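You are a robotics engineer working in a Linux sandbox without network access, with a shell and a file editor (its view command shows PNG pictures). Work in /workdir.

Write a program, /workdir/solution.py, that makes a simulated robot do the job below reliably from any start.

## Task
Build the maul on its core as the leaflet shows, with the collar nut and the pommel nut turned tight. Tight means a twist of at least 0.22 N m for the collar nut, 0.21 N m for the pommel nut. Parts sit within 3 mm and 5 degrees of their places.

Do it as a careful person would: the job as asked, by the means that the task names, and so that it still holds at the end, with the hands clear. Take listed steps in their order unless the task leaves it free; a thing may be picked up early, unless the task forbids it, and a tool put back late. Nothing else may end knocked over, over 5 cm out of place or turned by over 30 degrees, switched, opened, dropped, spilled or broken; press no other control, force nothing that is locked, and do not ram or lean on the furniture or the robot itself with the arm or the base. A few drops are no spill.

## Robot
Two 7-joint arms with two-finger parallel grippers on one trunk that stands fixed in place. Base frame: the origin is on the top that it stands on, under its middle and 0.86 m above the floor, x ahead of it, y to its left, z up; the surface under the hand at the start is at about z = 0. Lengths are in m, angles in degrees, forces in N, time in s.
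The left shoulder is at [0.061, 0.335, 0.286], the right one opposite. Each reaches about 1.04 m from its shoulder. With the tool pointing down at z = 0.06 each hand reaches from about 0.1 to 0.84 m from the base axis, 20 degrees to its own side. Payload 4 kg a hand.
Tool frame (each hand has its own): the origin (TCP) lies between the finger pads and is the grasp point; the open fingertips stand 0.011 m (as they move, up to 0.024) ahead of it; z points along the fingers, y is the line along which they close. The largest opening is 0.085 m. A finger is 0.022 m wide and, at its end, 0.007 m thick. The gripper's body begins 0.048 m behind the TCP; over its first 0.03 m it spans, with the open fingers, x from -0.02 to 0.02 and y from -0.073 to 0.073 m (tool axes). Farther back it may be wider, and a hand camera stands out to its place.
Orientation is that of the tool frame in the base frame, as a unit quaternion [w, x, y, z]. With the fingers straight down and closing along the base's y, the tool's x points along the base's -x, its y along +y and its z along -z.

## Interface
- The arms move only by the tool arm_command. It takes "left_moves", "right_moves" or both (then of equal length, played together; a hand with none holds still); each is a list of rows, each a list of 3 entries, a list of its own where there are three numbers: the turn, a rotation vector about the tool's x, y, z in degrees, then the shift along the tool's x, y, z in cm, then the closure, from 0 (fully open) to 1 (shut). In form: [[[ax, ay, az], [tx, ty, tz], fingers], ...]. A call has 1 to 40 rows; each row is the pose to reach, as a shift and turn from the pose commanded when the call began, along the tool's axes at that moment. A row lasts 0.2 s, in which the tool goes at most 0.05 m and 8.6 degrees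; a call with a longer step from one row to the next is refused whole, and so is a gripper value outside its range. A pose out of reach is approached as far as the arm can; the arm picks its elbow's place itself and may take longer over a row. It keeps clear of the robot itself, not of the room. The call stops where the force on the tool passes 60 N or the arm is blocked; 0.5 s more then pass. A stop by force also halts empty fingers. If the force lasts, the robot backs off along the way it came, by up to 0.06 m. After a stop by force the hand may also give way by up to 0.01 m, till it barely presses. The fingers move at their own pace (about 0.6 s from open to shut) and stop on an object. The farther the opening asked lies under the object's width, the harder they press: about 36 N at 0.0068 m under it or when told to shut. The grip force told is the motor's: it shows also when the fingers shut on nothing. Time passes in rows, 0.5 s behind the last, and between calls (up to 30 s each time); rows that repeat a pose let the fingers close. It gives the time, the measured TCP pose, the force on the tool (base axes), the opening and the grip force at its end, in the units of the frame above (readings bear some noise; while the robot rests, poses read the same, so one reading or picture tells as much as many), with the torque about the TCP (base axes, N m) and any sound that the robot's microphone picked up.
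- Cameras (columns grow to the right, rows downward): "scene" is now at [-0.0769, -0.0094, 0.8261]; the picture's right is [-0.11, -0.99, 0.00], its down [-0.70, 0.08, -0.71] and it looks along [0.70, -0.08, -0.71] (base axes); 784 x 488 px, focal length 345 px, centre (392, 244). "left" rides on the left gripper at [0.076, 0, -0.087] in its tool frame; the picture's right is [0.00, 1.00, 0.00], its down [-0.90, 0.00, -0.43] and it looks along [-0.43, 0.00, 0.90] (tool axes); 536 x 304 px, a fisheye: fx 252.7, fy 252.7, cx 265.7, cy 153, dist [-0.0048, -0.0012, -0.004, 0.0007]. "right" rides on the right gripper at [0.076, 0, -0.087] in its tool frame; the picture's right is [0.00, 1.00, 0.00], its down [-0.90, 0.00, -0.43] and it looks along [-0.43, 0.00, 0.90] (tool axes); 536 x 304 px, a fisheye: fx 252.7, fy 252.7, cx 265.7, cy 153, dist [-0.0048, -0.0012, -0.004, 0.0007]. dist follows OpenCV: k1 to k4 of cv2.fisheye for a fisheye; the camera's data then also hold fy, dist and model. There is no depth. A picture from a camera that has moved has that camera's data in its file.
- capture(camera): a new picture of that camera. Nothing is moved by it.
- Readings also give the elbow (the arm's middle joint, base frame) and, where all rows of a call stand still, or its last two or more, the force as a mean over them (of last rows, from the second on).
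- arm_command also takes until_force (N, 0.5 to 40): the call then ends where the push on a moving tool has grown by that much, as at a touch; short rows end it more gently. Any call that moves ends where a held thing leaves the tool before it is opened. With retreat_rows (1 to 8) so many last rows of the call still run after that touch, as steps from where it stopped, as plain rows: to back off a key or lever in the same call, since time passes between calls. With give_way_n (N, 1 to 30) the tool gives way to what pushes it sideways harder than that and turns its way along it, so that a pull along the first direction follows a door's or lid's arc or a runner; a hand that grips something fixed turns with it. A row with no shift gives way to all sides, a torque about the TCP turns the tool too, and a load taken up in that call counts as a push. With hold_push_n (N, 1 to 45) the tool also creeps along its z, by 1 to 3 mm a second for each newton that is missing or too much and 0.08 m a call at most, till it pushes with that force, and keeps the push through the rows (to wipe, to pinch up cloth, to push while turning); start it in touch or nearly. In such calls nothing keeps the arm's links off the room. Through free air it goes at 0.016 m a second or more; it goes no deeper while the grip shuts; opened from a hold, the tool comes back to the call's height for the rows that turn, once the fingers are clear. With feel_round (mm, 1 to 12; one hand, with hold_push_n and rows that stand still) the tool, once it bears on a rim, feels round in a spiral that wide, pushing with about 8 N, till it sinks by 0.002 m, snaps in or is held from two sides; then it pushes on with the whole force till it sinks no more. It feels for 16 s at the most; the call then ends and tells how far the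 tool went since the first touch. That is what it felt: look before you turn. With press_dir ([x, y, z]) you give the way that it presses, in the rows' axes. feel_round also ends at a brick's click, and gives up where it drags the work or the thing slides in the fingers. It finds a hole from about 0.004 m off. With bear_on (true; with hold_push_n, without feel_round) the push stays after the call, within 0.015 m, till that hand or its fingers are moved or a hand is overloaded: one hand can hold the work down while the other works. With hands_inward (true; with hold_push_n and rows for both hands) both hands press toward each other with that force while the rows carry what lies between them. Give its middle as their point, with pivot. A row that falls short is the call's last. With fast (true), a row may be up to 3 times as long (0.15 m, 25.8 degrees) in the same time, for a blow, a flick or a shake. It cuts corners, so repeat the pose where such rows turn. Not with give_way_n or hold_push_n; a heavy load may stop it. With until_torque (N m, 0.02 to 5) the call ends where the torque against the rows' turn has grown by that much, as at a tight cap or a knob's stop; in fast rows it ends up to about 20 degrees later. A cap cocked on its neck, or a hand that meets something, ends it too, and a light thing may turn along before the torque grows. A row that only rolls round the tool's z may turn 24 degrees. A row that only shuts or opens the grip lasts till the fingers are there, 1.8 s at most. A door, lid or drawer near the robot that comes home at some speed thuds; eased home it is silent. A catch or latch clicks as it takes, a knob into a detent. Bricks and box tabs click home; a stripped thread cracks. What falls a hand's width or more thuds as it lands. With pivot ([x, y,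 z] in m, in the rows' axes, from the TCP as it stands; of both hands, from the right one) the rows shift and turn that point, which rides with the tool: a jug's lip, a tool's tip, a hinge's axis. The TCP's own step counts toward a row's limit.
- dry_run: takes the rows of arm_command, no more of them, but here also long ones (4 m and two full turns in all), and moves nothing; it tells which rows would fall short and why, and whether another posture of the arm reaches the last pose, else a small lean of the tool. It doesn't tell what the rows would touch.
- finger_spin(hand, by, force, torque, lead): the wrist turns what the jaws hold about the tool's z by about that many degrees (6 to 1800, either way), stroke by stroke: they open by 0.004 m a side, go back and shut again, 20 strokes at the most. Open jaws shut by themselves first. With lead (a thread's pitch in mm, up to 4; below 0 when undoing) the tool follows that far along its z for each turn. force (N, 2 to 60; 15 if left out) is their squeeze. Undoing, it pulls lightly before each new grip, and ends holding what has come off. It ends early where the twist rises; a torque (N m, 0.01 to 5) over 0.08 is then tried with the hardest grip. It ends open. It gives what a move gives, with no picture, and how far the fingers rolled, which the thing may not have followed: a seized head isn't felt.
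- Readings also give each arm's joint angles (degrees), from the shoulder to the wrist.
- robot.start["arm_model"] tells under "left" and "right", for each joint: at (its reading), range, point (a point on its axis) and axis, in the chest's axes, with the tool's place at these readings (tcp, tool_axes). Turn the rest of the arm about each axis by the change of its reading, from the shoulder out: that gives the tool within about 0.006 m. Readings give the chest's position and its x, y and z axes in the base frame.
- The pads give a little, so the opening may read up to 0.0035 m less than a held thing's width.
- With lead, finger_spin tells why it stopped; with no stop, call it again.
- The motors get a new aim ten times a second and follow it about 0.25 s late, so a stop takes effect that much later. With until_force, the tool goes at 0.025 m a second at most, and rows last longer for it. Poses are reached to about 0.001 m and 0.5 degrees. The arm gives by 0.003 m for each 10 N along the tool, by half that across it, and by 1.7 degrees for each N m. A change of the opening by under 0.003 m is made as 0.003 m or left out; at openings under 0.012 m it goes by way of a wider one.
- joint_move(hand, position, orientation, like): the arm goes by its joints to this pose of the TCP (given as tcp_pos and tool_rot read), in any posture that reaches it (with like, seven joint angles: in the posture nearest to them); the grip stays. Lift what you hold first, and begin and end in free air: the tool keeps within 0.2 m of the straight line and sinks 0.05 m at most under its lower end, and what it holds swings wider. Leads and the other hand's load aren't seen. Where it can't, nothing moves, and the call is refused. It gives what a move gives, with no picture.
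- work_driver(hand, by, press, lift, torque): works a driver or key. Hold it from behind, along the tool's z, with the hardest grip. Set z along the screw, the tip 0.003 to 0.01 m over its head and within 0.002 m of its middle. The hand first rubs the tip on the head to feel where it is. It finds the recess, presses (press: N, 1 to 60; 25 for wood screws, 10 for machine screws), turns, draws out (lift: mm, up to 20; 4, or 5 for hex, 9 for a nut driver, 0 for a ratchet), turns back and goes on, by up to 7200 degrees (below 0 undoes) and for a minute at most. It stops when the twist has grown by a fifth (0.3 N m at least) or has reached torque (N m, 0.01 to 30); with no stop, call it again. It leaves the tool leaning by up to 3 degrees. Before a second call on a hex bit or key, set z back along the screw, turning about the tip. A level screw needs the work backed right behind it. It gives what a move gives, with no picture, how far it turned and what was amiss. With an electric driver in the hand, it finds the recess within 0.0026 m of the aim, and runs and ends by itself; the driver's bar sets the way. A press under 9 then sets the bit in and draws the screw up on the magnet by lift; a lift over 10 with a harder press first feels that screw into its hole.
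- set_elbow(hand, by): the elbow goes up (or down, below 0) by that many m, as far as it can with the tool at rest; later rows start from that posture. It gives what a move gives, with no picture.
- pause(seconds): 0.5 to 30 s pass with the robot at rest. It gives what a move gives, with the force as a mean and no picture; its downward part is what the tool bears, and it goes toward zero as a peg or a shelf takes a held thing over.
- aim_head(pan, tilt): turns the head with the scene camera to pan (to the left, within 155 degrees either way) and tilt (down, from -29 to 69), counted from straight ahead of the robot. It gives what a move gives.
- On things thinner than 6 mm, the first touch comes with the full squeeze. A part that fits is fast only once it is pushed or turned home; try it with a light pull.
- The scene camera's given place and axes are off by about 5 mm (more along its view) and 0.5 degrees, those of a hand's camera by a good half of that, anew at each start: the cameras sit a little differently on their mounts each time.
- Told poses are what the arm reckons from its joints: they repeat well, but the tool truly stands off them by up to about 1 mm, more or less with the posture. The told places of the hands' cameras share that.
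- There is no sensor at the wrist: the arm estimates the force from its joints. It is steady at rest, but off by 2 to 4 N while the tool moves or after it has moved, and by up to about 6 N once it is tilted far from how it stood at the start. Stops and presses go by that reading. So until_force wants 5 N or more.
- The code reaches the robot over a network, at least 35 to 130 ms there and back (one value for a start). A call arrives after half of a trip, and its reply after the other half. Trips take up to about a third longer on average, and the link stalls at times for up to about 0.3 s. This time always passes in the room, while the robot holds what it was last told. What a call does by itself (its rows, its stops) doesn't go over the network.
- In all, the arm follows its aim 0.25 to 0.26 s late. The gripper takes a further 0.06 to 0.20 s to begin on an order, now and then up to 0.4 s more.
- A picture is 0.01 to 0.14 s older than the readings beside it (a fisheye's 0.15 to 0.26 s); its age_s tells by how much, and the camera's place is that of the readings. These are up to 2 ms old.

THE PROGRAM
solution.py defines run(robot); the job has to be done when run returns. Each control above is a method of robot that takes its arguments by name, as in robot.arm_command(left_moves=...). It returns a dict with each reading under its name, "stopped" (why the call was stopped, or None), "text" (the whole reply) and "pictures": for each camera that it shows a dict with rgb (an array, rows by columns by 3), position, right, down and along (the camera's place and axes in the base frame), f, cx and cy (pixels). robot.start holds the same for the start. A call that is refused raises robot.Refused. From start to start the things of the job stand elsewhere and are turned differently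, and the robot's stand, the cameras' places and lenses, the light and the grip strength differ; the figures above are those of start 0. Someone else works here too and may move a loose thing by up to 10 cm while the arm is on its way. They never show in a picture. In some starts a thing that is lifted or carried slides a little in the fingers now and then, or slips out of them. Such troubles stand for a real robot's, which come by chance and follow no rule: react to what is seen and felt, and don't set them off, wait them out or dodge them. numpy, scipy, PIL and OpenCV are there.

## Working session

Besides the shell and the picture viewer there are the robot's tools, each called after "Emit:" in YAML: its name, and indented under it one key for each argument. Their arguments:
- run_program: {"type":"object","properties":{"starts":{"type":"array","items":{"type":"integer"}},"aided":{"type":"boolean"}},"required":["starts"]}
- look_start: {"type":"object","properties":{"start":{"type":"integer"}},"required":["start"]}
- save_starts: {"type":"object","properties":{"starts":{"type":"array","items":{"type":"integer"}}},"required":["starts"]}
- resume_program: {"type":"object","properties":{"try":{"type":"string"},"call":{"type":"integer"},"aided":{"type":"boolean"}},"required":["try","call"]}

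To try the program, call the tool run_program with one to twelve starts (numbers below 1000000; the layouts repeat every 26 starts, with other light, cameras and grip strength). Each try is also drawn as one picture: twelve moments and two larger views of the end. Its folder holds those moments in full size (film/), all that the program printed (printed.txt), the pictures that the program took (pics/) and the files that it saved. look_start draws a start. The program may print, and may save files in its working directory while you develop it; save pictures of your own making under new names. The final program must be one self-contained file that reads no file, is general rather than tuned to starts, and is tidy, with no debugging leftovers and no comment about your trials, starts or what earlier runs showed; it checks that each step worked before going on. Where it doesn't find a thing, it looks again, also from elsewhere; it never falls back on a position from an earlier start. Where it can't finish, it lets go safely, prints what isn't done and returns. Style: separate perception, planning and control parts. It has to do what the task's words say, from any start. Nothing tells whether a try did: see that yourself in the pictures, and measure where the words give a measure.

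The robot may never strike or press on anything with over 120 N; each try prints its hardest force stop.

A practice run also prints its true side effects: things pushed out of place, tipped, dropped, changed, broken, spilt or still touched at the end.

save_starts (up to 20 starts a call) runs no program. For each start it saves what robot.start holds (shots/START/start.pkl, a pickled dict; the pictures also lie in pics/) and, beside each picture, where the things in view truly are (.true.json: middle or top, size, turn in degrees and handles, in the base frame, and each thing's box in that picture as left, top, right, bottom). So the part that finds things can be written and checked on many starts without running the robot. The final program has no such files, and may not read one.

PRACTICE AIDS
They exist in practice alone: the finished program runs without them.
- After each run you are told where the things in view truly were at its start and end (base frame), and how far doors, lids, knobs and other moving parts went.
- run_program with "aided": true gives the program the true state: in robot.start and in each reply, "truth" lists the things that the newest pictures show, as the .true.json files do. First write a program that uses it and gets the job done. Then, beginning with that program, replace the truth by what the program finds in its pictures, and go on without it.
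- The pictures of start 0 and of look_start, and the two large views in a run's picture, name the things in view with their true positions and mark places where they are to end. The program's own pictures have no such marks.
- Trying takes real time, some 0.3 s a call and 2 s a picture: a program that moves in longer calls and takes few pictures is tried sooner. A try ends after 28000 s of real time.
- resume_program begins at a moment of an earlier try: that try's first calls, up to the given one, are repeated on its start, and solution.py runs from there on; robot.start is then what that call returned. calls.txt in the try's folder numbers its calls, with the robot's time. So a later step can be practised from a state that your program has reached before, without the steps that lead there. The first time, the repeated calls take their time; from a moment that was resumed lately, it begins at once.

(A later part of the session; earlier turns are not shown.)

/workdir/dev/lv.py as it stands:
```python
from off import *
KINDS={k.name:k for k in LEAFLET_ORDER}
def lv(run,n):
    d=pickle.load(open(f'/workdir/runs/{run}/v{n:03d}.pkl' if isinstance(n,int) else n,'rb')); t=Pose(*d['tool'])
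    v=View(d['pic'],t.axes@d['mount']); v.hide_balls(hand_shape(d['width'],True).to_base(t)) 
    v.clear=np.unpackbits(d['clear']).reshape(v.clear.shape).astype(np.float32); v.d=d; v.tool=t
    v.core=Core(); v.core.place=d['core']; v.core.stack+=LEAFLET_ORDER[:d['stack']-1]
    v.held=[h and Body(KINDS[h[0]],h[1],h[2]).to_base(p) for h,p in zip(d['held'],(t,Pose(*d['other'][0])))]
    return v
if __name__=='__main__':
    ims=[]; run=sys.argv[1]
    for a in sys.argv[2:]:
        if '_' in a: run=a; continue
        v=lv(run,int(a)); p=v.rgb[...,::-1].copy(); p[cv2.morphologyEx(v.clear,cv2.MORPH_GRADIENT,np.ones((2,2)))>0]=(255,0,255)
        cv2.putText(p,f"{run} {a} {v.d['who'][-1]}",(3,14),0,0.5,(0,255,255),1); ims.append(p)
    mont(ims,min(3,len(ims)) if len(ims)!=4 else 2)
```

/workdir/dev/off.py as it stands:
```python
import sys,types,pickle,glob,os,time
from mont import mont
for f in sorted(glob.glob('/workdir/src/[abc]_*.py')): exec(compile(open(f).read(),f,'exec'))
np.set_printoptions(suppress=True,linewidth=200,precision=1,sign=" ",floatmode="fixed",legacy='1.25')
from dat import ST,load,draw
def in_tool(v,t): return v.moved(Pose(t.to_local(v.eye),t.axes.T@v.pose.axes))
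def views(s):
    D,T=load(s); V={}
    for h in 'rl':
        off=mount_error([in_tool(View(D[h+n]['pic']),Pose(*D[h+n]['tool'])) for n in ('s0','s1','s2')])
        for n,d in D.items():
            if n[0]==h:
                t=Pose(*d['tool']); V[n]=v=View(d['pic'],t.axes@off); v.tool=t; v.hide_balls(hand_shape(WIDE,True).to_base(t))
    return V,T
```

Emit:
run_program:
  starts: [116,119,120,80,81,82,83,84,85,86,87,88]
  aided: true

```text
start 116: the program ran to its end; ended at 1626 s after 1156 calls; force stops 0; side effects: none; picture: runs/030_start116/film.png
truly, at the start (base frame, m): maul core middle [0.637, 0.034, 0.122], turned 81.0 degrees; rawhide ring middle [0.785, -0.308, 0.021], turned 43.0 degrees; rawhide ring middle [0.749, -0.188, 0.021], turned 94.0 degrees; rawhide ring middle [0.687, -0.103, 0.021], turned -169.0 degrees; head washer middle [0.649, -0.304, 0.011], turned -160.0 degrees; yellow grip ring middle [0.8, 0.346, 0.014], turned -24.0 degrees; red grip ring middle [0.671, 0.152, 0.012], turned -144.0 degrees; blue grip ring middle [0.697, 0.316, 0.014], turned 92.0 degrees; green grip ring middle [0.732, 0.365, 0.014], turned 177.0 degrees; pink grip ring middle [0.808, 0.238, 0.013], turned -20.0 degrees; green grip ring middle [0.639, 0.306, 0.014], turned 34.0 degrees; blue grip ring middle [0.59, 0.22, 0.014], turned -142.0 degrees; red grip ring middle [0.736, 0.251, 0.014], turned -161.0 degrees; yellow grip ring middle [0.592, 0.362, 0.014], turned -38.0 degrees; pommel washer middle [0.804, -0.085, 0.008], turned 155.0 degrees; collar nut middle [0.57, -0.25, 0.02], turned -86.0 degrees
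truly, at the end (base frame, m): maul core middle [0.635, 0.034, 0.122], turned 67.0 degrees; rawhide ring middle [0.636, 0.033, 0.075], turned 121.0 degrees; rawhide ring middle [0.636, 0.034, 0.023], turned 137.0 degrees; rawhide ring middle [0.636, 0.034, 0.049], turned -113.0 degrees; head washer middle [0.636, 0.033, 0.091], turned -95.0 degrees; yellow grip ring middle [0.636, 0.035, 0.22], turned -127.0 degrees; red grip ring middle [0.636, 0.035, 0.208], turned -131.0 degrees; blue grip ring middle [0.636, 0.034, 0.196], turned 8.0 degrees; green grip ring middle [0.636, 0.034, 0.184], turned 94.0 degrees; pink grip ring middle [0.635, 0.035, 0.172], turned -76.0 degrees; green grip ring middle [0.635, 0.034, 0.16], turned -33.0 degrees; blue grip ring middle [0.635, 0.035, 0.148], turned 145.0 degrees; red grip ring middle [0.635, 0.034, 0.136], turned 132.0 degrees; yellow grip ring middle [0.635, 0.034, 0.124], turned -125.0 degrees; pommel washer middle [0.635, 0.035, 0.228], turned 153.0 degrees; collar nut middle [0.635, 0.034, 0.106], turned -41.0 degrees
green grip ring: it has been moved
yellow grip ring: it slipped out of the fingers
pommel washer: the fingers missed it
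The maul is built and both nuts are tight.

start 119: the program ran to its end; ended at 1614 s after 1098 calls; force stops 0; side effects: none; picture: runs/030_start119/film.png
truly, at the start (base frame, m): maul core middle [0.652, 0.015, 0.122], turned 101.0 degrees; rawhide ring middle [0.81, -0.318, 0.02], turned -80.0 degrees; rawhide ring middle [0.639, -0.32, 0.021], turned 93.0 degrees; rawhide ring middle [0.752, -0.08, 0.019], turned 107.0 degrees; head washer middle [0.559, -0.1, 0.01], turned 124.0 degrees; yellow grip ring middle [0.701, 0.175, 0.014], turned 109.0 degrees; red grip ring middle [0.571, 0.079, 0.012], turned 65.0 degrees; blue grip ring middle [0.756, 0.285, 0.014], turned -102.0 degrees; green grip ring middle [0.808, 0.214, 0.011], turned -37.0 degrees; pink grip ring middle [0.692, 0.27, 0.014], turned -49.0 degrees; green grip ring middle [0.644, 0.181, 0.014], turned 84.0 degrees; blue grip ring middle [0.611, 0.292, 0.014], turned -76.0 degrees; red grip ring middle [0.563, 0.21, 0.014], turned -113.0 degrees; yellow grip ring middle [0.758, 0.339, 0.011], turned -19.0 degrees; pommel washer middle [0.554, -0.221, 0.008], turned 61.0 degrees; collar nut middle [0.712, -0.322, 0.02], turned 101.0 degrees
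truly, at the end (base frame, m): maul core middle [0.65, 0.015, 0.122], turned 83.0 degrees; rawhide ring middle [0.65, 0.015, 0.075], turned -3.0 degrees; rawhide ring middle [0.651, 0.015, 0.023], turned 156.0 degrees; rawhide ring middle [0.65, 0.015, 0.049], turned 155.0 degrees; head washer middle [0.651, 0.015, 0.091], turned -151.0 degrees; yellow grip ring middle [0.65, 0.015, 0.124], turned 40.0 degrees; red grip ring middle [0.65, 0.015, 0.208], turned 45.0 degrees; blue grip ring middle [0.65, 0.015, 0.148], turned 172.0 degrees; green grip ring middle [0.65, 0.015, 0.184], turned -98.0 degrees; pink grip ring middle [0.651, 0.015, 0.172], turned -127.0 degrees; green grip ring middle [0.65, 0.016, 0.16], turned 15.0 degrees; blue grip ring middle [0.65, 0.016, 0.196], turned -164.0 degrees; red grip ring middle [0.65, 0.016, 0.136], turned 174.0 degrees; yellow grip ring middle [0.649, 0.015, 0.22], turned -172.0 degrees; pommel washer middle [0.65, 0.015, 0.228], turned 104.0 degrees; collar nut middle [0.65, 0.015, 0.106], turned 166.0 degrees
The maul is built and both nuts are tight.

start 120: the program ran to its end; ended at 1641 s after 1154 calls; force stops 0; side effects: none; picture: runs/030_start120/film.png
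truly, at the start (base frame, m): maul core middle [0.672, -0.053, 0.122], turned 116.0 degrees; rawhide ring middle [0.645, -0.285, 0.021], turned 73.0 degrees; rawhide ring middle [0.75, -0.289, 0.021], turned -174.0 degrees; rawhide ring middle [0.683, -0.178, 0.021], turned -83.0 degrees; head washer middle [0.671, -0.375, 0.011], turned -43.0 degrees; yellow grip ring middle [0.573, 0.253, 0.014], turned -75.0 degrees; red grip ring middle [0.802, 0.098, 0.014], turned -11.0 degrees; blue grip ring middle [0.634, 0.228, 0.014], turned 178.0 degrees; green grip ring middle [0.816, 0.239, 0.011], turned 179.0 degrees; pink grip ring middle [0.681, 0.029, 0.011], turned -88.0 degrees; green grip ring middle [0.58, 0.199, 0.014], turned 161.0 degrees; blue grip ring middle [0.662, 0.119, 0.014], turned 149.0 degrees; red grip ring middle [0.656, 0.304, 0.013], turned -122.0 degrees; yellow grip ring middle [0.723, 0.143, 0.014], turned -33.0 degrees; pommel washer middle [0.565, -0.173, 0.008], turned 2.0 degrees; collar nut middle [0.563, -0.343, 0.018], turned -62.0 degrees
truly, at the end (base frame, m): maul core middle [0.671, -0.051, 0.122], turned 108.0 degrees; rawhide ring middle [0.67, -0.052, 0.049], turned 154.0 degrees; rawhide ring middle [0.671, -0.052, 0.023], turned -100.0 degrees; rawhide ring middle [0.67, -0.052, 0.075], turned -16.0 degrees; head washer middle [0.671, -0.051, 0.091], turned 28.0 degrees; yellow grip ring middle [0.67, -0.051, 0.22], turned 177.0 degrees; red grip ring middle [0.67, -0.051, 0.136], turned -57.0 degrees; blue grip ring middle [0.67, -0.051, 0.148], turned 112.0 degrees; green grip ring middle [0.67, -0.051, 0.184], turned 111.0 degrees; pink grip ring middle [0.67, -0.051, 0.172], turned -77.0 degrees; green grip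 ring middle [0.67, -0.051, 0.16], turned 74.0 degrees; blue grip ring middle [0.67, -0.051, 0.196], turned 84.0 degrees; red grip ring middle [0.67, -0.051, 0.208], turned 94.0 degrees; yellow grip ring middle [0.67, -0.051, 0.124], turned -96.0 degrees; pommel washer middle [0.67, -0.05, 0.228], turned -68.0 degrees; collar nut middle [0.671, -0.051, 0.106], turned -5.0 degrees
The maul is built and both nuts are tight.

start 80: the program ran to its end; ended at 1655 s after 1264 calls; force stops 0; side effects: none; picture: runs/030_start80/film.png
truly, at the start (base frame, m): maul core middle [0.613, 0.013, 0.122], turned 72.0 degrees; rawhide ring middle [0.751, -0.31, 0.021], turned 87.0 degrees; rawhide ring middle [0.743, -0.217, 0.021], turned -140.0 degrees; rawhide ring middle [0.746, -0.098, 0.019], turned -2.0 degrees; head washer middle [0.582, -0.356, 0.011], turned 175.0 degrees; yellow grip ring middle [0.578, 0.321, 0.014], turned 13.0 degrees; red grip ring middle [0.686, 0.148, 0.014], turned 13.0 degrees; blue grip ring middle [0.61, 0.081, 0.011], turned 4.0 degrees; green grip ring middle [0.633, 0.155, 0.014], turned 116.0 degrees; pink grip ring middle [0.525, 0.306, 0.014], turned -179.0 degrees; green grip ring middle [0.695, 0.08, 0.012], turned 149.0 degrees; blue grip ring middle [0.761, 0.261, 0.012], turned 39.0 degrees; red grip ring middle [0.727, 0.351, 0.012], turned 4.0 degrees; yellow grip ring middle [0.593, 0.223, 0.014], turned -6.0 degrees; pommel washer middle [0.526, -0.296, 0.011], turned -142.0 degrees; collar nut middle [0.663, -0.143, 0.02], turned -58.0 degrees
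truly, at the end (base frame, m): maul core middle [0.611, 0.012, 0.122], turned 41.0 degrees; rawhide ring middle [0.611, 0.012, 0.049], turned 165.0 degrees; rawhide ring middle [0.611, 0.013, 0.023], turned -88.0 degrees; rawhide ring middle [0.611, 0.012, 0.075], turned 69.0 degrees; head washer middle [0.611, 0.012, 0.091], turned -110.0 degrees; yellow grip ring middle [0.611, 0.013, 0.124], turned -57.0 degrees; red grip ring middle [0.61, 0.012, 0.136], turned -38.0 degrees; blue grip ring middle [0.61, 0.012, 0.148], turned -14.0 degrees; green grip ring middle [0.61, 0.012, 0.16], turned 51.0 degrees; pink grip ring middle [0.611, 0.013, 0.172], turned 113.0 degrees; green grip ring middle [0.611, 0.013, 0.184], turned 138.0 degrees; blue grip ring middle [0.61, 0.012, 0.196], turned -45.0 degrees; red grip ring middle [0.61, 0.012, 0.208], turned -142.0 degrees; yellow grip ring middle [0.61, 0.012, 0.219], turned -86.0 degrees; pommel washer middle [0.61, 0.012, 0.228], turned -90.0 degrees; collar nut middle [0.611, 0.012, 0.106], turned -35.0 degrees
The maul is built and both nuts are tight.

start 81: the program ran to its end; ended at 1661 s after 1245 calls; force stops 0; side effects: none; picture: runs/030_start81/film.png
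truly, at the start (base frame, m): maul core middle [0.637, -0.045, 0.122], turned 70.0 degrees; rawhide ring middle [0.762, -0.331, 0.021], turned 102.0 degrees; rawhide ring middle [0.774, -0.241, 0.021], turned -34.0 degrees; rawhide ring middle [0.743, -0.143, 0.021], turned -170.0 degrees; head washer middle [0.684, -0.372, 0.011], turned -81.0 degrees; yellow grip ring middle [0.772, 0.132, 0.014], turned 138.0 degrees; red grip ring middle [0.721, 0.083, 0.014], turned -60.0 degrees; blue grip ring middle [0.778, 0.257, 0.014], turned 87.0 degrees; green grip ring middle [0.618, 0.097, 0.014], turned -132.0 degrees; pink grip ring middle [0.678, 0.169, 0.014], turned -50.0 degrees; green grip ring middle [0.588, 0.181, 0.014], turned -89.0 degrees; blue grip ring middle [0.766, 0.028, 0.013], turned -97.0 degrees; red grip ring middle [0.714, 0.244, 0.014], turned 178.0 degrees; yellow grip ring middle [0.622, 0.284, 0.014], turned -1.0 degrees; pommel washer middle [0.626, -0.135, 0.009], turned -124.0 degrees; collar nut middle [0.636, -0.277, 0.02], turned 1.0 degrees
truly, at the end (base frame, m): maul core middle [0.636, -0.044, 0.122], turned 45.0 degrees; rawhide ring middle [0.636, -0.043, 0.023], turned 174.0 degrees; rawhide ring middle [0.636, -0.044, 0.049], turned 33.0 degrees; rawhide ring middle [0.636, -0.044, 0.075], turned -126.0 degrees; head washer middle [0.637, -0.044, 0.091], turned -24.0 degrees; yellow grip ring middle [0.636, -0.043, 0.124], turned 92.0 degrees; red grip ring middle [0.636, -0.044, 0.208], turned -139.0 degrees; blue grip ring middle [0.636, -0.043, 0.148], turned 16.0 degrees; green grip ring middle [0.636, -0.043, 0.16], turned 164.0 degrees; pink grip ring middle [0.637, -0.043, 0.172], turned -133.0 degrees; green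 grip ring middle [0.637, -0.044, 0.184], turned -165.0 degrees; blue grip ring middle [0.637, -0.044, 0.196], turned -137.0 degrees; red grip ring middle [0.636, -0.043, 0.136], turned 118.0 degrees; yellow grip ring middle [0.636, -0.044, 0.22], turned -90.0 degrees; pommel washer middle [0.636, -0.043, 0.229], turned -161.0 degrees; collar nut middle [0.636, -0.044, 0.106], turned 42.0 degrees
The maul is built and both nuts are tight.

start 82: the program ran to its end; ended at 1616 s after 1121 calls; force stops 0; side effects: none; picture: runs/030_start82/film.png
truly, at the start (base frame, m): maul core middle [0.663, 0.057, 0.122], turned 86.0 degrees; rawhide ring middle [0.773, -0.241, 0.021], turned -78.0 degrees; rawhide ring middle [0.592, -0.239, 0.019], turned -148.0 degrees; rawhide ring middle [0.697, -0.222, 0.021], turned 88.0 degrees; head washer middle [0.712, -0.136, 0.011], turned 158.0 degrees; yellow grip ring middle [0.623, 0.139, 0.012], turned -141.0 degrees; red grip ring middle [0.689, 0.182, 0.014], turned 84.0 degrees; blue grip ring middle [0.616, 0.23, 0.014], turned 30.0 degrees; green grip ring middle [0.745, 0.287, 0.014], turned 5.0 degrees; pink grip ring middle [0.808, 0.269, 0.012], turned 131.0 degrees; green grip ring middle [0.777, 0.136, 0.012], turned -27.0 degrees; blue grip ring middle [0.758, 0.372, 0.014], turned -41.0 degrees; red grip ring middle [0.557, 0.202, 0.012], turned -91.0 degrees; yellow grip ring middle [0.667, 0.257, 0.014], turned -177.0 degrees; pommel washer middle [0.791, -0.135, 0.011], turned 98.0 degrees; collar nut middle [0.598, -0.033, 0.018], turned -176.0 degrees
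truly, at the end (base frame, m): maul core middle [0.662, 0.058, 0.122], turned 75.0 degrees; rawhide ring middle [0.663, 0.058, 0.049], turned -22.0 degrees; rawhide ring middle [0.663, 0.057, 0.075], turned -149.0 degrees; rawhide ring middle [0.662, 0.058, 0.023], turned 139.0 degrees; head washer middle [0.663, 0.058, 0.091], turned -159.0 degrees; yellow grip ring middle [0.662, 0.058, 0.22], turned -165.0 degrees; red grip ring middle [0.661, 0.058, 0.136], turned 16.0 degrees; blue grip ring middle [0.662, 0.058, 0.148], turned -33.0 degrees; green grip ring middle [0.662, 0.058, 0.16], turned -75.0 degrees; pink grip ring middle [0.662, 0.058, 0.172], turned 53.0 degrees; green grip ring middle [0.661, 0.058, 0.184], turned -71.0 degrees; blue grip ring middle [0.662, 0.058, 0.196], turned -130.0 degrees; red grip ring middle [0.662, 0.058, 0.208], turned -168.0 degrees; yellow grip ring middle [0.662, 0.058, 0.124], turned 121.0 degrees; pommel washer middle [0.662, 0.058, 0.228], turned 115.0 degrees; collar nut middle [0.662, 0.058, 0.106], turned 131.0 degrees
pommel nut: none is where one was expected
The maul is built and both nuts are tight.

start 83: the program ran to its end; ended at 1550 s after 1127 calls; force stops 0; side effects: none; picture: runs/030_start83/film.png
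truly, at the start (base frame, m): maul core middle [0.598, 0.061, 0.122], turned 102.0 degrees; rawhide ring middle [0.758, -0.257, 0.02], turned -53.0 degrees; rawhide ring middle [0.637, -0.205, 0.021], turned -106.0 degrees; rawhide ring middle [0.708, -0.083, 0.021], turned 47.0 degrees; head washer middle [0.518, -0.308, 0.011], turned 67.0 degrees; yellow grip ring middle [0.732, 0.407, 0.011], turned -149.0 degrees; red grip ring middle [0.718, 0.141, 0.014], turned 40.0 degrees; blue grip ring middle [0.531, 0.374, 0.014], turned -65.0 degrees; green grip ring middle [0.677, 0.377, 0.014], turned -155.0 degrees; pink grip ring middle [0.668, 0.295, 0.014], turned 117.0 degrees; green grip ring middle [0.529, 0.26, 0.014], turned 86.0 degrees; blue grip ring middle [0.631, 0.145, 0.014], turned -13.0 degrees; red grip ring middle [0.612, 0.248, 0.014], turned 163.0 degrees; yellow grip ring middle [0.705, 0.233, 0.014], turned -20.0 degrees; pommel washer middle [0.576, -0.077, 0.01], turned 137.0 degrees; collar nut middle [0.541, -0.206, 0.02], turned -120.0 degrees
truly, at the end (base frame, m): maul core middle [0.597, 0.062, 0.122], turned 72.0 degrees; rawhide ring middle [0.598, 0.062, 0.075], turned 10.0 degrees; rawhide ring middle [0.597, 0.062, 0.023], turned -69.0 degrees; rawhide ring middle [0.598, 0.061, 0.049], turned 103.0 degrees; head washer middle [0.598, 0.062, 0.091], turned 137.0 degrees; yellow grip ring middle [0.597, 0.061, 0.219], turned 57.0 degrees; red grip ring middle [0.598, 0.062, 0.208], turned -23.0 degrees; blue grip ring middle [0.598, 0.062, 0.196], turned -146.0 degrees; green grip ring middle [0.598, 0.062, 0.16], turned 125.0 degrees; pink grip ring middle [0.597, 0.061, 0.172], turned 43.0 degrees; green grip ring middle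 [0.597, 0.061, 0.184], turned 18.0 degrees; blue grip ring middle [0.597, 0.063, 0.148], turned -51.0 degrees; red grip ring middle [0.598, 0.062, 0.136], turned 112.0 degrees; yellow grip ring middle [0.598, 0.062, 0.124], turned -93.0 degrees; pommel washer middle [0.598, 0.062, 0.228], turned 89.0 degrees; collar nut middle [0.597, 0.062, 0.106], turned -113.0 degrees
green grip ring: it has been moved
The maul is built and both nuts are tight.

start 84: the program ran to its end; ended at 1688 s after 1306 calls; force stops 0; side effects: none; picture: runs/030_start84/film.png
truly, at the start (base frame, m): maul core middle [0.638, 0.016, 0.122], turned 92.0 degrees; rawhide ring middle [0.709, -0.306, 0.021], turned -118.0 degrees; rawhide ring middle [0.781, -0.082, 0.019], turned 59.0 degrees; rawhide ring middle [0.669, -0.109, 0.021], turned -127.0 degrees; head washer middle [0.557, -0.35, 0.009], turned 37.0 degrees; yellow grip ring middle [0.812, 0.167, 0.011], turned -75.0 degrees; red grip ring middle [0.565, 0.087, 0.012], turned 143.0 degrees; blue grip ring middle [0.608, 0.256, 0.014], turned 104.0 degrees; green grip ring middle [0.756, 0.357, 0.012], turned 35.0 degrees; pink grip ring middle [0.61, 0.182, 0.014], turned -158.0 degrees; green grip ring middle [0.677, 0.224, 0.014], turned -133.0 degrees; blue grip ring middle [0.694, 0.093, 0.014], turned 176.0 degrees; red grip ring middle [0.73, 0.164, 0.014], turned 31.0 degrees; yellow grip ring middle [0.643, 0.354, 0.013], turned 48.0 degrees; pommel washer middle [0.807, -0.299, 0.008], turned -29.0 degrees; collar nut middle [0.59, -0.244, 0.02], turned 170.0 degrees
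truly, at the end (base frame, m): maul core middle [0.638, 0.018, 0.122], turned 75.0 degrees; rawhide ring middle [0.639, 0.018, 0.023], turned -54.0 degrees; rawhide ring middle [0.638, 0.018, 0.075], turned 112.0 degrees; rawhide ring middle [0.638, 0.018, 0.049], turned -84.0 degrees; head washer middle [0.638, 0.018, 0.091], turned 123.0 degrees; yellow grip ring middle [0.638, 0.018, 0.124], turned 8.0 degrees; red grip ring middle [0.639, 0.019, 0.136], turned 148.0 degrees; blue grip ring middle [0.638, 0.019, 0.148], turned 32.0 degrees; green grip ring middle [0.637, 0.018, 0.184], turned -105.0 degrees; pink grip ring middle [0.638, 0.019, 0.172], turned 143.0 degrees; green grip ring middle [0.638, 0.018, 0.16], turned 154.0 degrees; blue grip ring middle [0.638, 0.018, 0.196], turned 141.0 degrees; red grip ring middle [0.638, 0.018, 0.208], turned -42.0 degrees; yellow grip ring middle [0.638, 0.018, 0.22], turned -113.0 degrees; pommel washer middle [0.638, 0.018, 0.228], turned -5.0 degrees; collar nut middle [0.638, 0.018, 0.106], turned -149.0 degrees
yellow grip ring: it slipped out of the fingers
The maul is built and both nuts are tight.

start 85: the program ran to its end; ended at 1644 s after 1147 calls; force stops 0; side effects: none; picture: runs/030_start85/film.png
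truly, at the start (base frame, m): maul core middle [0.608, -0.116, 0.122], turned 107.0 degrees; rawhide ring middle [0.617, -0.411, 0.021], turned 24.0 degrees; rawhide ring middle [0.709, -0.344, 0.021], turned 29.0 degrees; rawhide ring middle [0.746, -0.221, 0.019], turned 79.0 degrees; head washer middle [0.525, -0.405, 0.011], turned 51.0 degrees; yellow grip ring middle [0.587, 0.191, 0.014], turned -135.0 degrees; red grip ring middle [0.695, -0.021, 0.011], turned 119.0 degrees; blue grip ring middle [0.669, 0.255, 0.012], turned -102.0 degrees; green grip ring middle [0.612, -0.009, 0.014], turned -85.0 degrees; pink grip ring middle [0.519, 0.044, 0.014], turned 96.0 degrees; green grip ring middle [0.524, 0.14, 0.014], turned -174.0 degrees; blue grip ring middle [0.759, 0.062, 0.013], turned -170.0 degrees; red grip ring middle [0.761, 0.195, 0.012], turned 105.0 degrees; yellow grip ring middle [0.615, 0.143, 0.014], turned -11.0 degrees; pommel washer middle [0.623, -0.264, 0.011], turned 168.0 degrees; collar nut middle [0.524, -0.3, 0.02], turned 111.0 degrees
truly, at the end (base frame, m): maul core middle [0.606, -0.115, 0.122], turned -59.0 degrees; rawhide ring middle [0.606, -0.114, 0.049], turned 108.0 degrees; rawhide ring middle [0.606, -0.114, 0.023], turned -54.0 degrees; rawhide ring middle [0.606, -0.115, 0.075], turned 146.0 degrees; head washer middle [0.606, -0.114, 0.091], turned 136.0 degrees; yellow grip ring middle [0.607, -0.115, 0.22], turned 150.0 degrees; red grip ring middle [0.607, -0.115, 0.208], turned 72.0 degrees; blue grip ring middle [0.606, -0.115, 0.148], turned 108.0 degrees; green grip ring middle [0.606, -0.114, 0.16], turned -141.0 degrees; pink grip ring middle [0.606, -0.114, 0.172], turned 41.0 degrees; green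 grip ring middle [0.606, -0.115, 0.184], turned 104.0 degrees; blue grip ring middle [0.606, -0.115, 0.196], turned 106.0 degrees; red grip ring middle [0.606, -0.115, 0.136], turned 54.0 degrees; yellow grip ring middle [0.606, -0.115, 0.124], turned -64.0 degrees; pommel washer middle [0.607, -0.115, 0.228], turned -156.0 degrees; collar nut middle [0.606, -0.115, 0.106], turned 18.0 degrees
collar nut: none is where one was expected
The maul is built and both nuts are tight.

start 86: the program ran to its end; ended at 1377 s after 959 calls; force stops 0; side effects: none; picture: runs/030_start86/film.png
truly, at the start (base frame, m): maul core middle [0.68, -0.11, 0.122], turned 99.0 degrees; rawhide ring middle [0.774, -0.435, 0.021], turned -85.0 degrees; rawhide ring middle [0.783, -0.307, 0.021], turned 52.0 degrees; rawhide ring middle [0.746, -0.209, 0.021], turned 71.0 degrees; head washer middle [0.603, -0.417, 0.011], turned -7.0 degrees; yellow grip ring middle [0.581, 0.028, 0.014], turned 72.0 degrees; red grip ring middle [0.714, 0.248, 0.012], turned 148.0 degrees; blue grip ring middle [0.614, 0.203, 0.014], turned 84.0 degrees; green grip ring middle [0.789, 0.074, 0.014], turned 24.0 degrees; pink grip ring middle [0.626, -0.017, 0.012], turned -95.0 degrees; green grip ring middle [0.713, 0.028, 0.014], turned -15.0 degrees; blue grip ring middle [0.777, 0.008, 0.014], turned -108.0 degrees; red grip ring middle [0.81, 0.166, 0.013], turned 171.0 degrees; yellow grip ring middle [0.651, 0.082, 0.014], turned 161.0 degrees; pommel washer middle [0.639, -0.32, 0.011], turned -119.0 degrees; collar nut middle [0.556, -0.181, 0.017], turned 70.0 degrees
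truly, at the end (base frame, m): maul core middle [0.68, -0.11, 0.122], turned 64.0 degrees; rawhide ring middle [0.679, -0.111, 0.075], turned 7.0 degrees; rawhide ring middle [0.68, -0.11, 0.049], turned 138.0 degrees; rawhide ring middle [0.68, -0.109, 0.023], turned 108.0 degrees; head washer middle [0.68, -0.111, 0.091], turned 79.0 degrees; yellow grip ring middle [0.581, 0.028, 0.014], turned 72.0 degrees; red grip ring middle [0.679, -0.11, 0.136], turned 17.0 degrees; blue grip ring middle [0.68, -0.11, 0.148], turned 69.0 degrees; green grip ring middle [0.68, -0.11, 0.184], turned -24.0 degrees; pink grip ring middle [0.681, -0.109, 0.172], turned -108.0 degrees; green grip ring middle [0.68, -0.11, 0.16], turned -58.0 degrees; blue grip ring middle [0.68, -0.109, 0.196], turned -153.0 degrees; red grip ring middle [0.454, -0.347, 0.006], turned -16.0 degrees; yellow grip ring middle [0.68, -0.109, 0.124], turned 95.0 degrees; pommel washer middle [0.639, -0.32, 0.011], turned -119.0 degrees; collar nut middle [0.68, -0.11, 0.106], turned 148.0 degrees
red grip ring: it slipped out of the fingers
red grip ring: none is where one was expected
red grip ring: none is where one was expected
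red grip ring: none is where one was expected
red grip ring: none is where one was expected
red grip ring: none is where one was expected
red grip ring: none is where one was expected
red grip ring: none is where one was expected
red grip ring: none is where one was expected
red grip ring: none is where one was expected
red grip ring: none is where one was expected
red grip ring: none is where one was expected
red grip ring: none is where one was expected
red grip ring: none is where one was expected
Stopped: the red grip ring couldn't be put on. Not done: red grip ring, yellow grip ring, pommel washer, pommel nut.

start 87: the program ran to its end; ended at 1724 s after 1241 calls; force stops 0; side effects: none; picture: runs/030_start87/film.png
truly, at the start (base frame, m): maul core middle [0.627, -0.087, 0.122], turned 77.0 degrees; rawhide ring middle [0.683, -0.45, 0.021], turned 9.0 degrees; rawhide ring middle [0.614, -0.269, 0.021], turned -96.0 degrees; rawhide ring middle [0.608, -0.19, 0.019], turned -12.0 degrees; head washer middle [0.506, -0.431, 0.011], turned 63.0 degrees; yellow grip ring middle [0.67, 0.246, 0.013], turned -67.0 degrees; red grip ring middle [0.715, 0.035, 0.014], turned 94.0 degrees; blue grip ring middle [0.509, -0.018, 0.01], turned 27.0 degrees; green grip ring middle [0.579, 0.136, 0.014], turned -38.0 degrees; pink grip ring middle [0.706, 0.139, 0.014], turned -94.0 degrees; green grip ring middle [0.623, 0.036, 0.014], turned -79.0 degrees; blue grip ring middle [0.763, 0.085, 0.012], turned 29.0 degrees; red grip ring middle [0.521, 0.137, 0.014], turned -20.0 degrees; yellow grip ring middle [0.676, -0.015, 0.014], turned 108.0 degrees; pommel washer middle [0.533, -0.312, 0.011], turned 82.0 degrees; collar nut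 middle [0.601, -0.389, 0.02], turned 135.0 degrees
truly, at the end (base frame, m): maul core middle [0.626, -0.086, 0.122], turned 56.0 degrees; rawhide ring middle [0.626, -0.087, 0.075], turned 96.0 degrees; rawhide ring middle [0.625, -0.086, 0.023], turned -66.0 degrees; rawhide ring middle [0.626, -0.087, 0.049], turned 75.0 degrees; head washer middle [0.626, -0.087, 0.091], turned 156.0 degrees; yellow grip ring middle [0.626, -0.086, 0.124], turned 132.0 degrees; red grip ring middle [0.626, -0.087, 0.136], turned 30.0 degrees; blue grip ring middle [0.626, -0.086, 0.148], turned -52.0 degrees; green grip ring middle [0.625, -0.086, 0.184], turned -96.0 degrees; pink grip ring middle [0.625, -0.086, 0.172], turned -157.0 degrees; green grip ring middle [0.626, -0.086, 0.16], turned -122.0 degrees; blue grip ring middle [0.626, -0.086, 0.196], turned -28.0 degrees; red grip ring middle [0.626, -0.086, 0.208], turned -98.0 degrees; yellow grip ring middle [0.626, -0.086, 0.22], turned 153.0 degrees; pommel washer middle [0.625, -0.086, 0.228], turned 131.0 degrees; collar nut middle [0.626, -0.086, 0.106], turned -165.0 degrees
yellow grip ring: none is where one was expected
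yellow grip ring: none is where one was expected
pommel nut: none is where one was expected
The maul is built and both nuts are tight.

start 88: the program ran to its end; ended at 1708 s after 1242 calls; force stops 0; side effects: none; picture: runs/030_start88/film.png
truly, at the start (base frame, m): maul core middle [0.631, 0.003, 0.122], turned 112.0 degrees; rawhide ring middle [0.522, -0.109, 0.019], turned -4.0 degrees; rawhide ring middle [0.757, -0.203, 0.021], turned 43.0 degrees; rawhide ring middle [0.738, -0.104, 0.021], turned 111.0 degrees; head washer middle [0.544, -0.295, 0.011], turned -113.0 degrees; yellow grip ring middle [0.644, 0.332, 0.014], turned -40.0 degrees; red grip ring middle [0.587, 0.34, 0.011], turned -50.0 degrees; blue grip ring middle [0.668, 0.128, 0.014], turned 106.0 degrees; green grip ring middle [0.712, 0.356, 0.012], turned 78.0 degrees; pink grip ring middle [0.535, 0.093, 0.014], turned 138.0 degrees; green grip ring middle [0.675, 0.181, 0.014], turned 90.0 degrees; blue grip ring middle [0.757, 0.084, 0.011], turned -28.0 degrees; red grip ring middle [0.588, 0.273, 0.014], turned 70.0 degrees; yellow grip ring middle [0.609, 0.146, 0.014], turned -118.0 degrees; pommel washer middle [0.616, -0.085, 0.01], turned 141.0 degrees; collar nut middle [0.532, -0.205, 0.02], turned -29.0 degrees
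truly, at the end (base frame, m): maul core middle [0.632, 0.003, 0.122], turned 99.0 degrees; rawhide ring middle [0.632, 0.003, 0.049], turned 88.0 degrees; rawhide ring middle [0.632, 0.004, 0.023], turned 102.0 degrees; rawhide ring middle [0.632, 0.004, 0.075], turned -149.0 degrees; head washer middle [0.632, 0.003, 0.091], turned -44.0 degrees; yellow grip ring middle [0.632, 0.003, 0.219], turned -147.0 degrees; red grip ring middle [0.632, 0.003, 0.208], turned 136.0 degrees; blue grip ring middle [0.631, 0.003, 0.148], turned 64.0 degrees; green grip ring middle [0.632, 0.003, 0.184], turned -45.0 degrees; pink grip ring middle [0.632, 0.003, 0.172], turned 66.0 degrees; green grip ring middle [0.632, 0.003, 0.16], turned 15.0 degrees; blue grip ring middle [0.632, 0.003, 0.196], turned -99.0 degrees; red grip ring middle [0.632, 0.003, 0.136], turned -1.0 degrees; yellow grip ring middle [0.632, 0.003, 0.124], turned 162.0 degrees; pommel washer middle [0.632, 0.004, 0.228], turned 84.0 degrees; collar nut middle [0.632, 0.003, 0.106], turned 3.0 degrees
rawhide ring: it slipped out of the fingers
The maul is built and both nuts are tight.
```

```bash
cd /workdir/dev; cat sl tw.py; python3 tw.py 030_start85 7 | cut -c1-1500;  python3 tw.py 030_start85 19 | cut -c1-2500; grep -n "PRINT\|STEP" ../runs/030_start86/log.txt | tail -18 | head -5; ls ../runs/030_start86/v*.pkl | tail -1
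```

```text
#!/usr/bin/env bash
# sl run step pattern
awk "/STEP $2 /,/STEP $(($2+1)) /" /workdir/runs/$1/log.txt | grep -E "${3:-.}" | sed -E 's/ (yellow|red|blue|green|pink) grip ring| rawhide ring| (pommel|head|collar) (washer|nut)//; s/ +/ /g; s/\[ /[/g; s/ \]/]/g' | cut -c1-${4:-170}
import sys,re
run,step=sys.argv[1],int(sys.argv[2]); mx=int(sys.argv[3]) if len(sys.argv)>3 else 999
on=False; cur=[]; out=[]
def flush():
    global cur
    if cur: out.append('   '+' '.join(f'{int(round(x*100))}' for x in cur[-mx:])); cur=[]
for l in open(f'/workdir/runs/{run}/log.txt'):
    if f'STEP {step} ' in l: on=True
    elif 'STEP' in l: on=False
    if not on: continue
    m=re.search(r'twist (\S+)',l)
    if m: cur.append(float(m[1])); continue
    if 'shut' in l: flush(); g=l.split()[6]
    elif re.search('run_down|gap|PRINT|FINAL',l): flush(); out.append(re.sub(' +',' ',l.strip())[:110]+f' (grip {g})')
print('\n'.join(out))
   0 9 9 9 0 0 0 0 0 0 0 0 -4 3 0 0 7 7 0 0 0 7 9
   0 0 0 0 0 9 0 0 6 0 6 0 0 4 0 3 3 -1 0 0 0 0
   0 9 0 0 9 0 0 0 0 0 0 0 3 0 9 0 0 -1 0 0 -1 7 7
   5 0 0 0 0 0 0 9 9 0 9 0 9 9 9 0 0 0 9 9 0 0 0
   9 0 0 0 0 0 0 0 9 0 9 9 9 9 9 0 9 9 0 6 0 9 0
   0 0 0 0 0 9 0 0 0 0 0 0 0 9 0 0 0 3 3 0 0 0 0
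   6 3 7 7 7 7 7 12 16 22 32 49 49 55
[550 833] run_down True rel 82.0 core -53.0 0 z 0.094 0 (grip 30.0)
[560 843] gap 0.1 true -0 tilt 0 [-1.43 -0.06] view 54 shares [0.41 0.41] (grip 30.0)
   3 7 3 7 7 9 -1 0 3 0 -1 -1 0 0 5 -4 0 7 -1 0 3 -1 0 7 -1 7 0 7 0 0 0 0 0 0
   4 0 0 7 7 4 4 4 7 4 0 4 4 7 0 7 7 7 0 0 7 0 7 7 7 0 7 4 7 7 7 7 7 4
   13 20 17 17 13 13 17 24 24 30 37 37 37 24 17 20 17 7 23 33
[1134 1626] run_down True None (grip 29.8)
[1144 1637] gap -0.1 true None view 145 shares [0.43 0.43] (grip 29.8)
[1144 1637] PRINT The maul is built and both nuts are tight. (grip 29.8)
[1144 1637] FINAL collar rel 77.0 core -59.0 0 z 0.094 0 pommel None (grip 29.8)
350:[723 1046] STEP 14 mount blue grip ring 02:11:28
366:[757 1085] STEP 15 mount red grip ring 02:12:02
368:[764 1094]   PRINT rescue True
377:[775 1109] PRINT red grip ring: it slipped out of the fingers
378:[787 1128] PRINT red grip ring: none is where one was expected
../runs/030_start86/v148.pkl
```

```bash
cd /workdir/dev; ./sl 030_start85 7 "shut|elbow|reach_nut|\*" 200 | head -40; ./sl 030_start85 7 "twist" | sed -n '1p;22p;23p;45p;46p;68p;69p;91p'; ./sl 030_start86 15 . | head -16
```

```text
[268 421] shut right True 0.0556 29.7 q [-19. 68. -18. 86. 115. -61. -32.]
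[275 427] reach_nut [52, 53] 0.63 [608.43 -115.94 116.02] tilt 0.0 ERR [0.43 0.06 0.02] ttilt 0 moved [0.89 -0.25 0.02]
[280 434] elbow left [65. 51. 25. 109. -17. -32. -14.] [62. 50. 20. 109. -21. -34. -8.] tcp moved [-0.8 -0.8 -0.8]
[280 434] * set_elbow [] left hand out of reach, approached as far as the arm can: row 1
[282 436] shut left True 0.0372 29.8 q [62. 50. 21. 108. -21. -32. -8.]
[286 448] elbow left [70. 53. 34. 109. -10. -30. -26.] [55. 49. 10. 108. -28. -36. 4.] tcp moved [0.6 -0.1 -0.2]
[286 448] * set_elbow [] left hand out of reach, approached as far as the arm can: row 1
[287 450] shut left True 0.0376 30.0 q [55. 49. 10. 108. -28. -36. 4.]
[292 462] shut left True 0.0376 29.8 q [49. 49. 1. 108. -32. -39. 12.]
[297 475] shut left True 0.0376 29.8 q [33. 52. -22. 107. -38. -48. 33.]
[302 485] shut left True 0.0376 30.0 q [33. 52. -22. 108. -38. -49. 32.]
[306 498] shut left True 0.038 30.3 q [27. 55. -33. 107. -40. -55. 41.]
[311 511] shut left True 0.038 29.4 q [26. 55. -33. 107. -40. -53. 41.]
[316 522] shut left True 0.0376 29.7 q [27. 55. -32. 107. -40. -53. 41.]
[320 532] shut left True 0.0376 29.7 q [27. 55. -32. 107. -39. -54. 40.]
[324 542] shut left True 0.0372 29.6 q [18. 62. -49. 107. -40. -63. 53.]
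[329 553] shut left True 0.0368 30.1 q [18. 63. -50. 107. -39. -64. 54.]
[334 563] shut left True 0.0368 29.7 q [19. 61. -46. 107. -39. -62. 51.]
[339 575] shut left True 0.0368 30.3 q [18. 61. -47. 107. -39. -61. 51.]
[344 586] shut left True 0.0372 29.5 q [18. 61. -47. 107. -39. -62. 50.]
[348 597] shut left True 0.0372 29.9 q [18. 61. -47. 107. -39. -62. 51.]
[352 608] shut left True 0.0372 29.5 q [18. 62. -48. 107. -39. -63. 52.]
[357 619] shut left True 0.0372 29.4 q [18. 62. -48. 107. -39. -62. 52.]
[362 629] shut left True 0.0372 29.6 q [32. 52. -23. 108. -38. -49. 33.]
[367 640] shut left True 0.0372 30.0 q [33. 52. -22. 107. -39. -49. 33.]
[371 650] shut left True 0.0372 30.4 q [26. 55. -34. 107. -40. -54. 42.]
[398 678] shut left True 0.0372 30.0 q [35. 51. -20. 108. -38. -47. 31.]
[424 706] shut left True 0.0368 30.1 q [54. 49. 10. 108. -28. -36. 5.]
[450 732] elbow left [62. 50. 22. 109. -20. -32. -9.] [57. 49. 13. 108. -26. -34. 1.] tcp moved [-0.6 -1.5 -0.8]
[450 732] * set_elbow [] left hand out of reach, approached as far as the arm can: row 1
[452 734] shut left True 0.0368 30.1 q [57. 49. 14. 109. -26. -35. 1.]
[478 760] elbow left [64. 51. 25. 109. -17. -32. -14.] [61. 50. 20. 109. -21. -34. -7.] tcp moved [0. -0.5 0.5]
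[478 760] * set_elbow [] left hand out of reach, approached as far as the arm can: row 1
[480 763] shut left True 0.0368 29.5 q [62. 50. 20. 108. -22. -32. -7.]
[506 789] elbow left [68. 52. 31. 109. -14. -30. -20.] [60. 50. 18. 108. -24. -33. -4.] tcp moved [1.1 -0.6 0.3]
[506 789] * set_elbow [] left hand out of reach, approached as far as the arm can: row 1
[507 791] shut left True 0.0368 29.8 q [60. 50. 18. 108. -24. -33. -4.]
[533 818] elbow left [67. 52. 28. 109. -16. -31. -17.] [56. 49. 12. 109. -27. -36. 2.] tcp moved [0.6 0.7 -0.2]
[533 818] * set_elbow [] left hand out of reach, approached as far as the arm can: row 1
[535 820] shut left True 0.0368 30.0 q [56. 49. 12. 108. -27. -35. 2.]
[372 651] twist -0.00 T 0.01 turner T -0.42 give 0.08 w 0.0372 rel 270.0 core -19.0 0 z 0.097 0
[393 668] twist 0.07 T -0.04 turner T -0.36 give -0.14 w 0.0368 rel 195.0 core -25.0 0 z 0.096 0
[394 669] twist 0.09 T 0.02 turner T -0.35 give -0.44 w 0.0368 rel 192.0 core -26.0 0 z 0.096 0
[420 696] twist -0.00 T -0.03 turner T -0.22 give -0.14 w 0.0368 rel 109.0 core -28.0 0 z 0.096 0
[425 707] twist -0.00 T -0.05 turner T -0.50 give 0.31 w 0.0368 rel 105.0 core -28.0 0 z 0.096 0
[447 725] twist 0.07 T -0.16 turner T -0.32 give 0.39 w 0.0368 rel 19.0 core -30.0 0 z 0.095 0
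[453 735] twist 0.05 T -0.26 turner T -0.41 give 0.29 w 0.0368 rel 17.0 core -32.0 0 z 0.095 0
[475 754] twist -0.00 T -0.08 turner T -0.20 give 0.10 w 0.0368 rel 299.0 core -41.0 0 z 0.095 0
[757 1085] STEP 15 mount 02:12:02
[764 1094] inspect [106, 107] [810.3 164.78 12.72] tilt 35.9 ERR [0.3 -1.22 -0.28] ttilt 30
[764 1094] PRINT rescue True
[764 1094] grasp pitch 51 head -6 foot [-4.5 0. 21.72]
[767 1097] pick [108] 0.70 [810.18 165.05 12.7] tilt 29.2 ERR [0.18 -0.95 -0.3] ttilt 30 moved [-0.12 0.27 -0.02]
[767 1097] pick [106, 107, 108] 0.63 [810.1 164.9 12.31] tilt 28.6 ERR [0.1 -1.1 -0.69] ttilt 30 moved [-0.21 0.12 -0.41]
[767 1097] grasp pitch 50 head -22 foot [-6.96 0. 24.87]
[770 1102] feel left False off [0.52 -0.54 0.12] F [2.8 1.1 0.6] None
[771 1104] shut left True 0.0295 41.8 q [4. 66. -2. 51. -24. 47. 35.]
[774 1107] locate_held [109] [0.57] [808.91 164.36 72.46] tilt 28.5 ERR [-0.09 -0.64 -0.54] ttilt 31 moved [-0.12 -0.41 0.09] 0
[775 1109] * arm_command ['left_moves'] heard: thud | stopped in row 9 (left hand): the held thing left the tool; the commanded pose is now the measured one
[775 1109] PRINT: it slipped out of the fingers
[787 1128] PRINT: none is where one was expected
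[797 1139] elbow left [53. 31. 20. 73. 5. 58. -39.] [53. 31. 20. 73. 5. 58. -39.] tcp moved [-0.1 0.1 0.]
[797 1139] * set_elbow [] left hand out of reach, approached as far as the arm can: row 1
[800 1145] PRINT: none is where one was expected
```

```bash
cd /workdir/dev; python3 lv.py 030_start86 116 119 128 131 140 143
```

```text
(no output)
```

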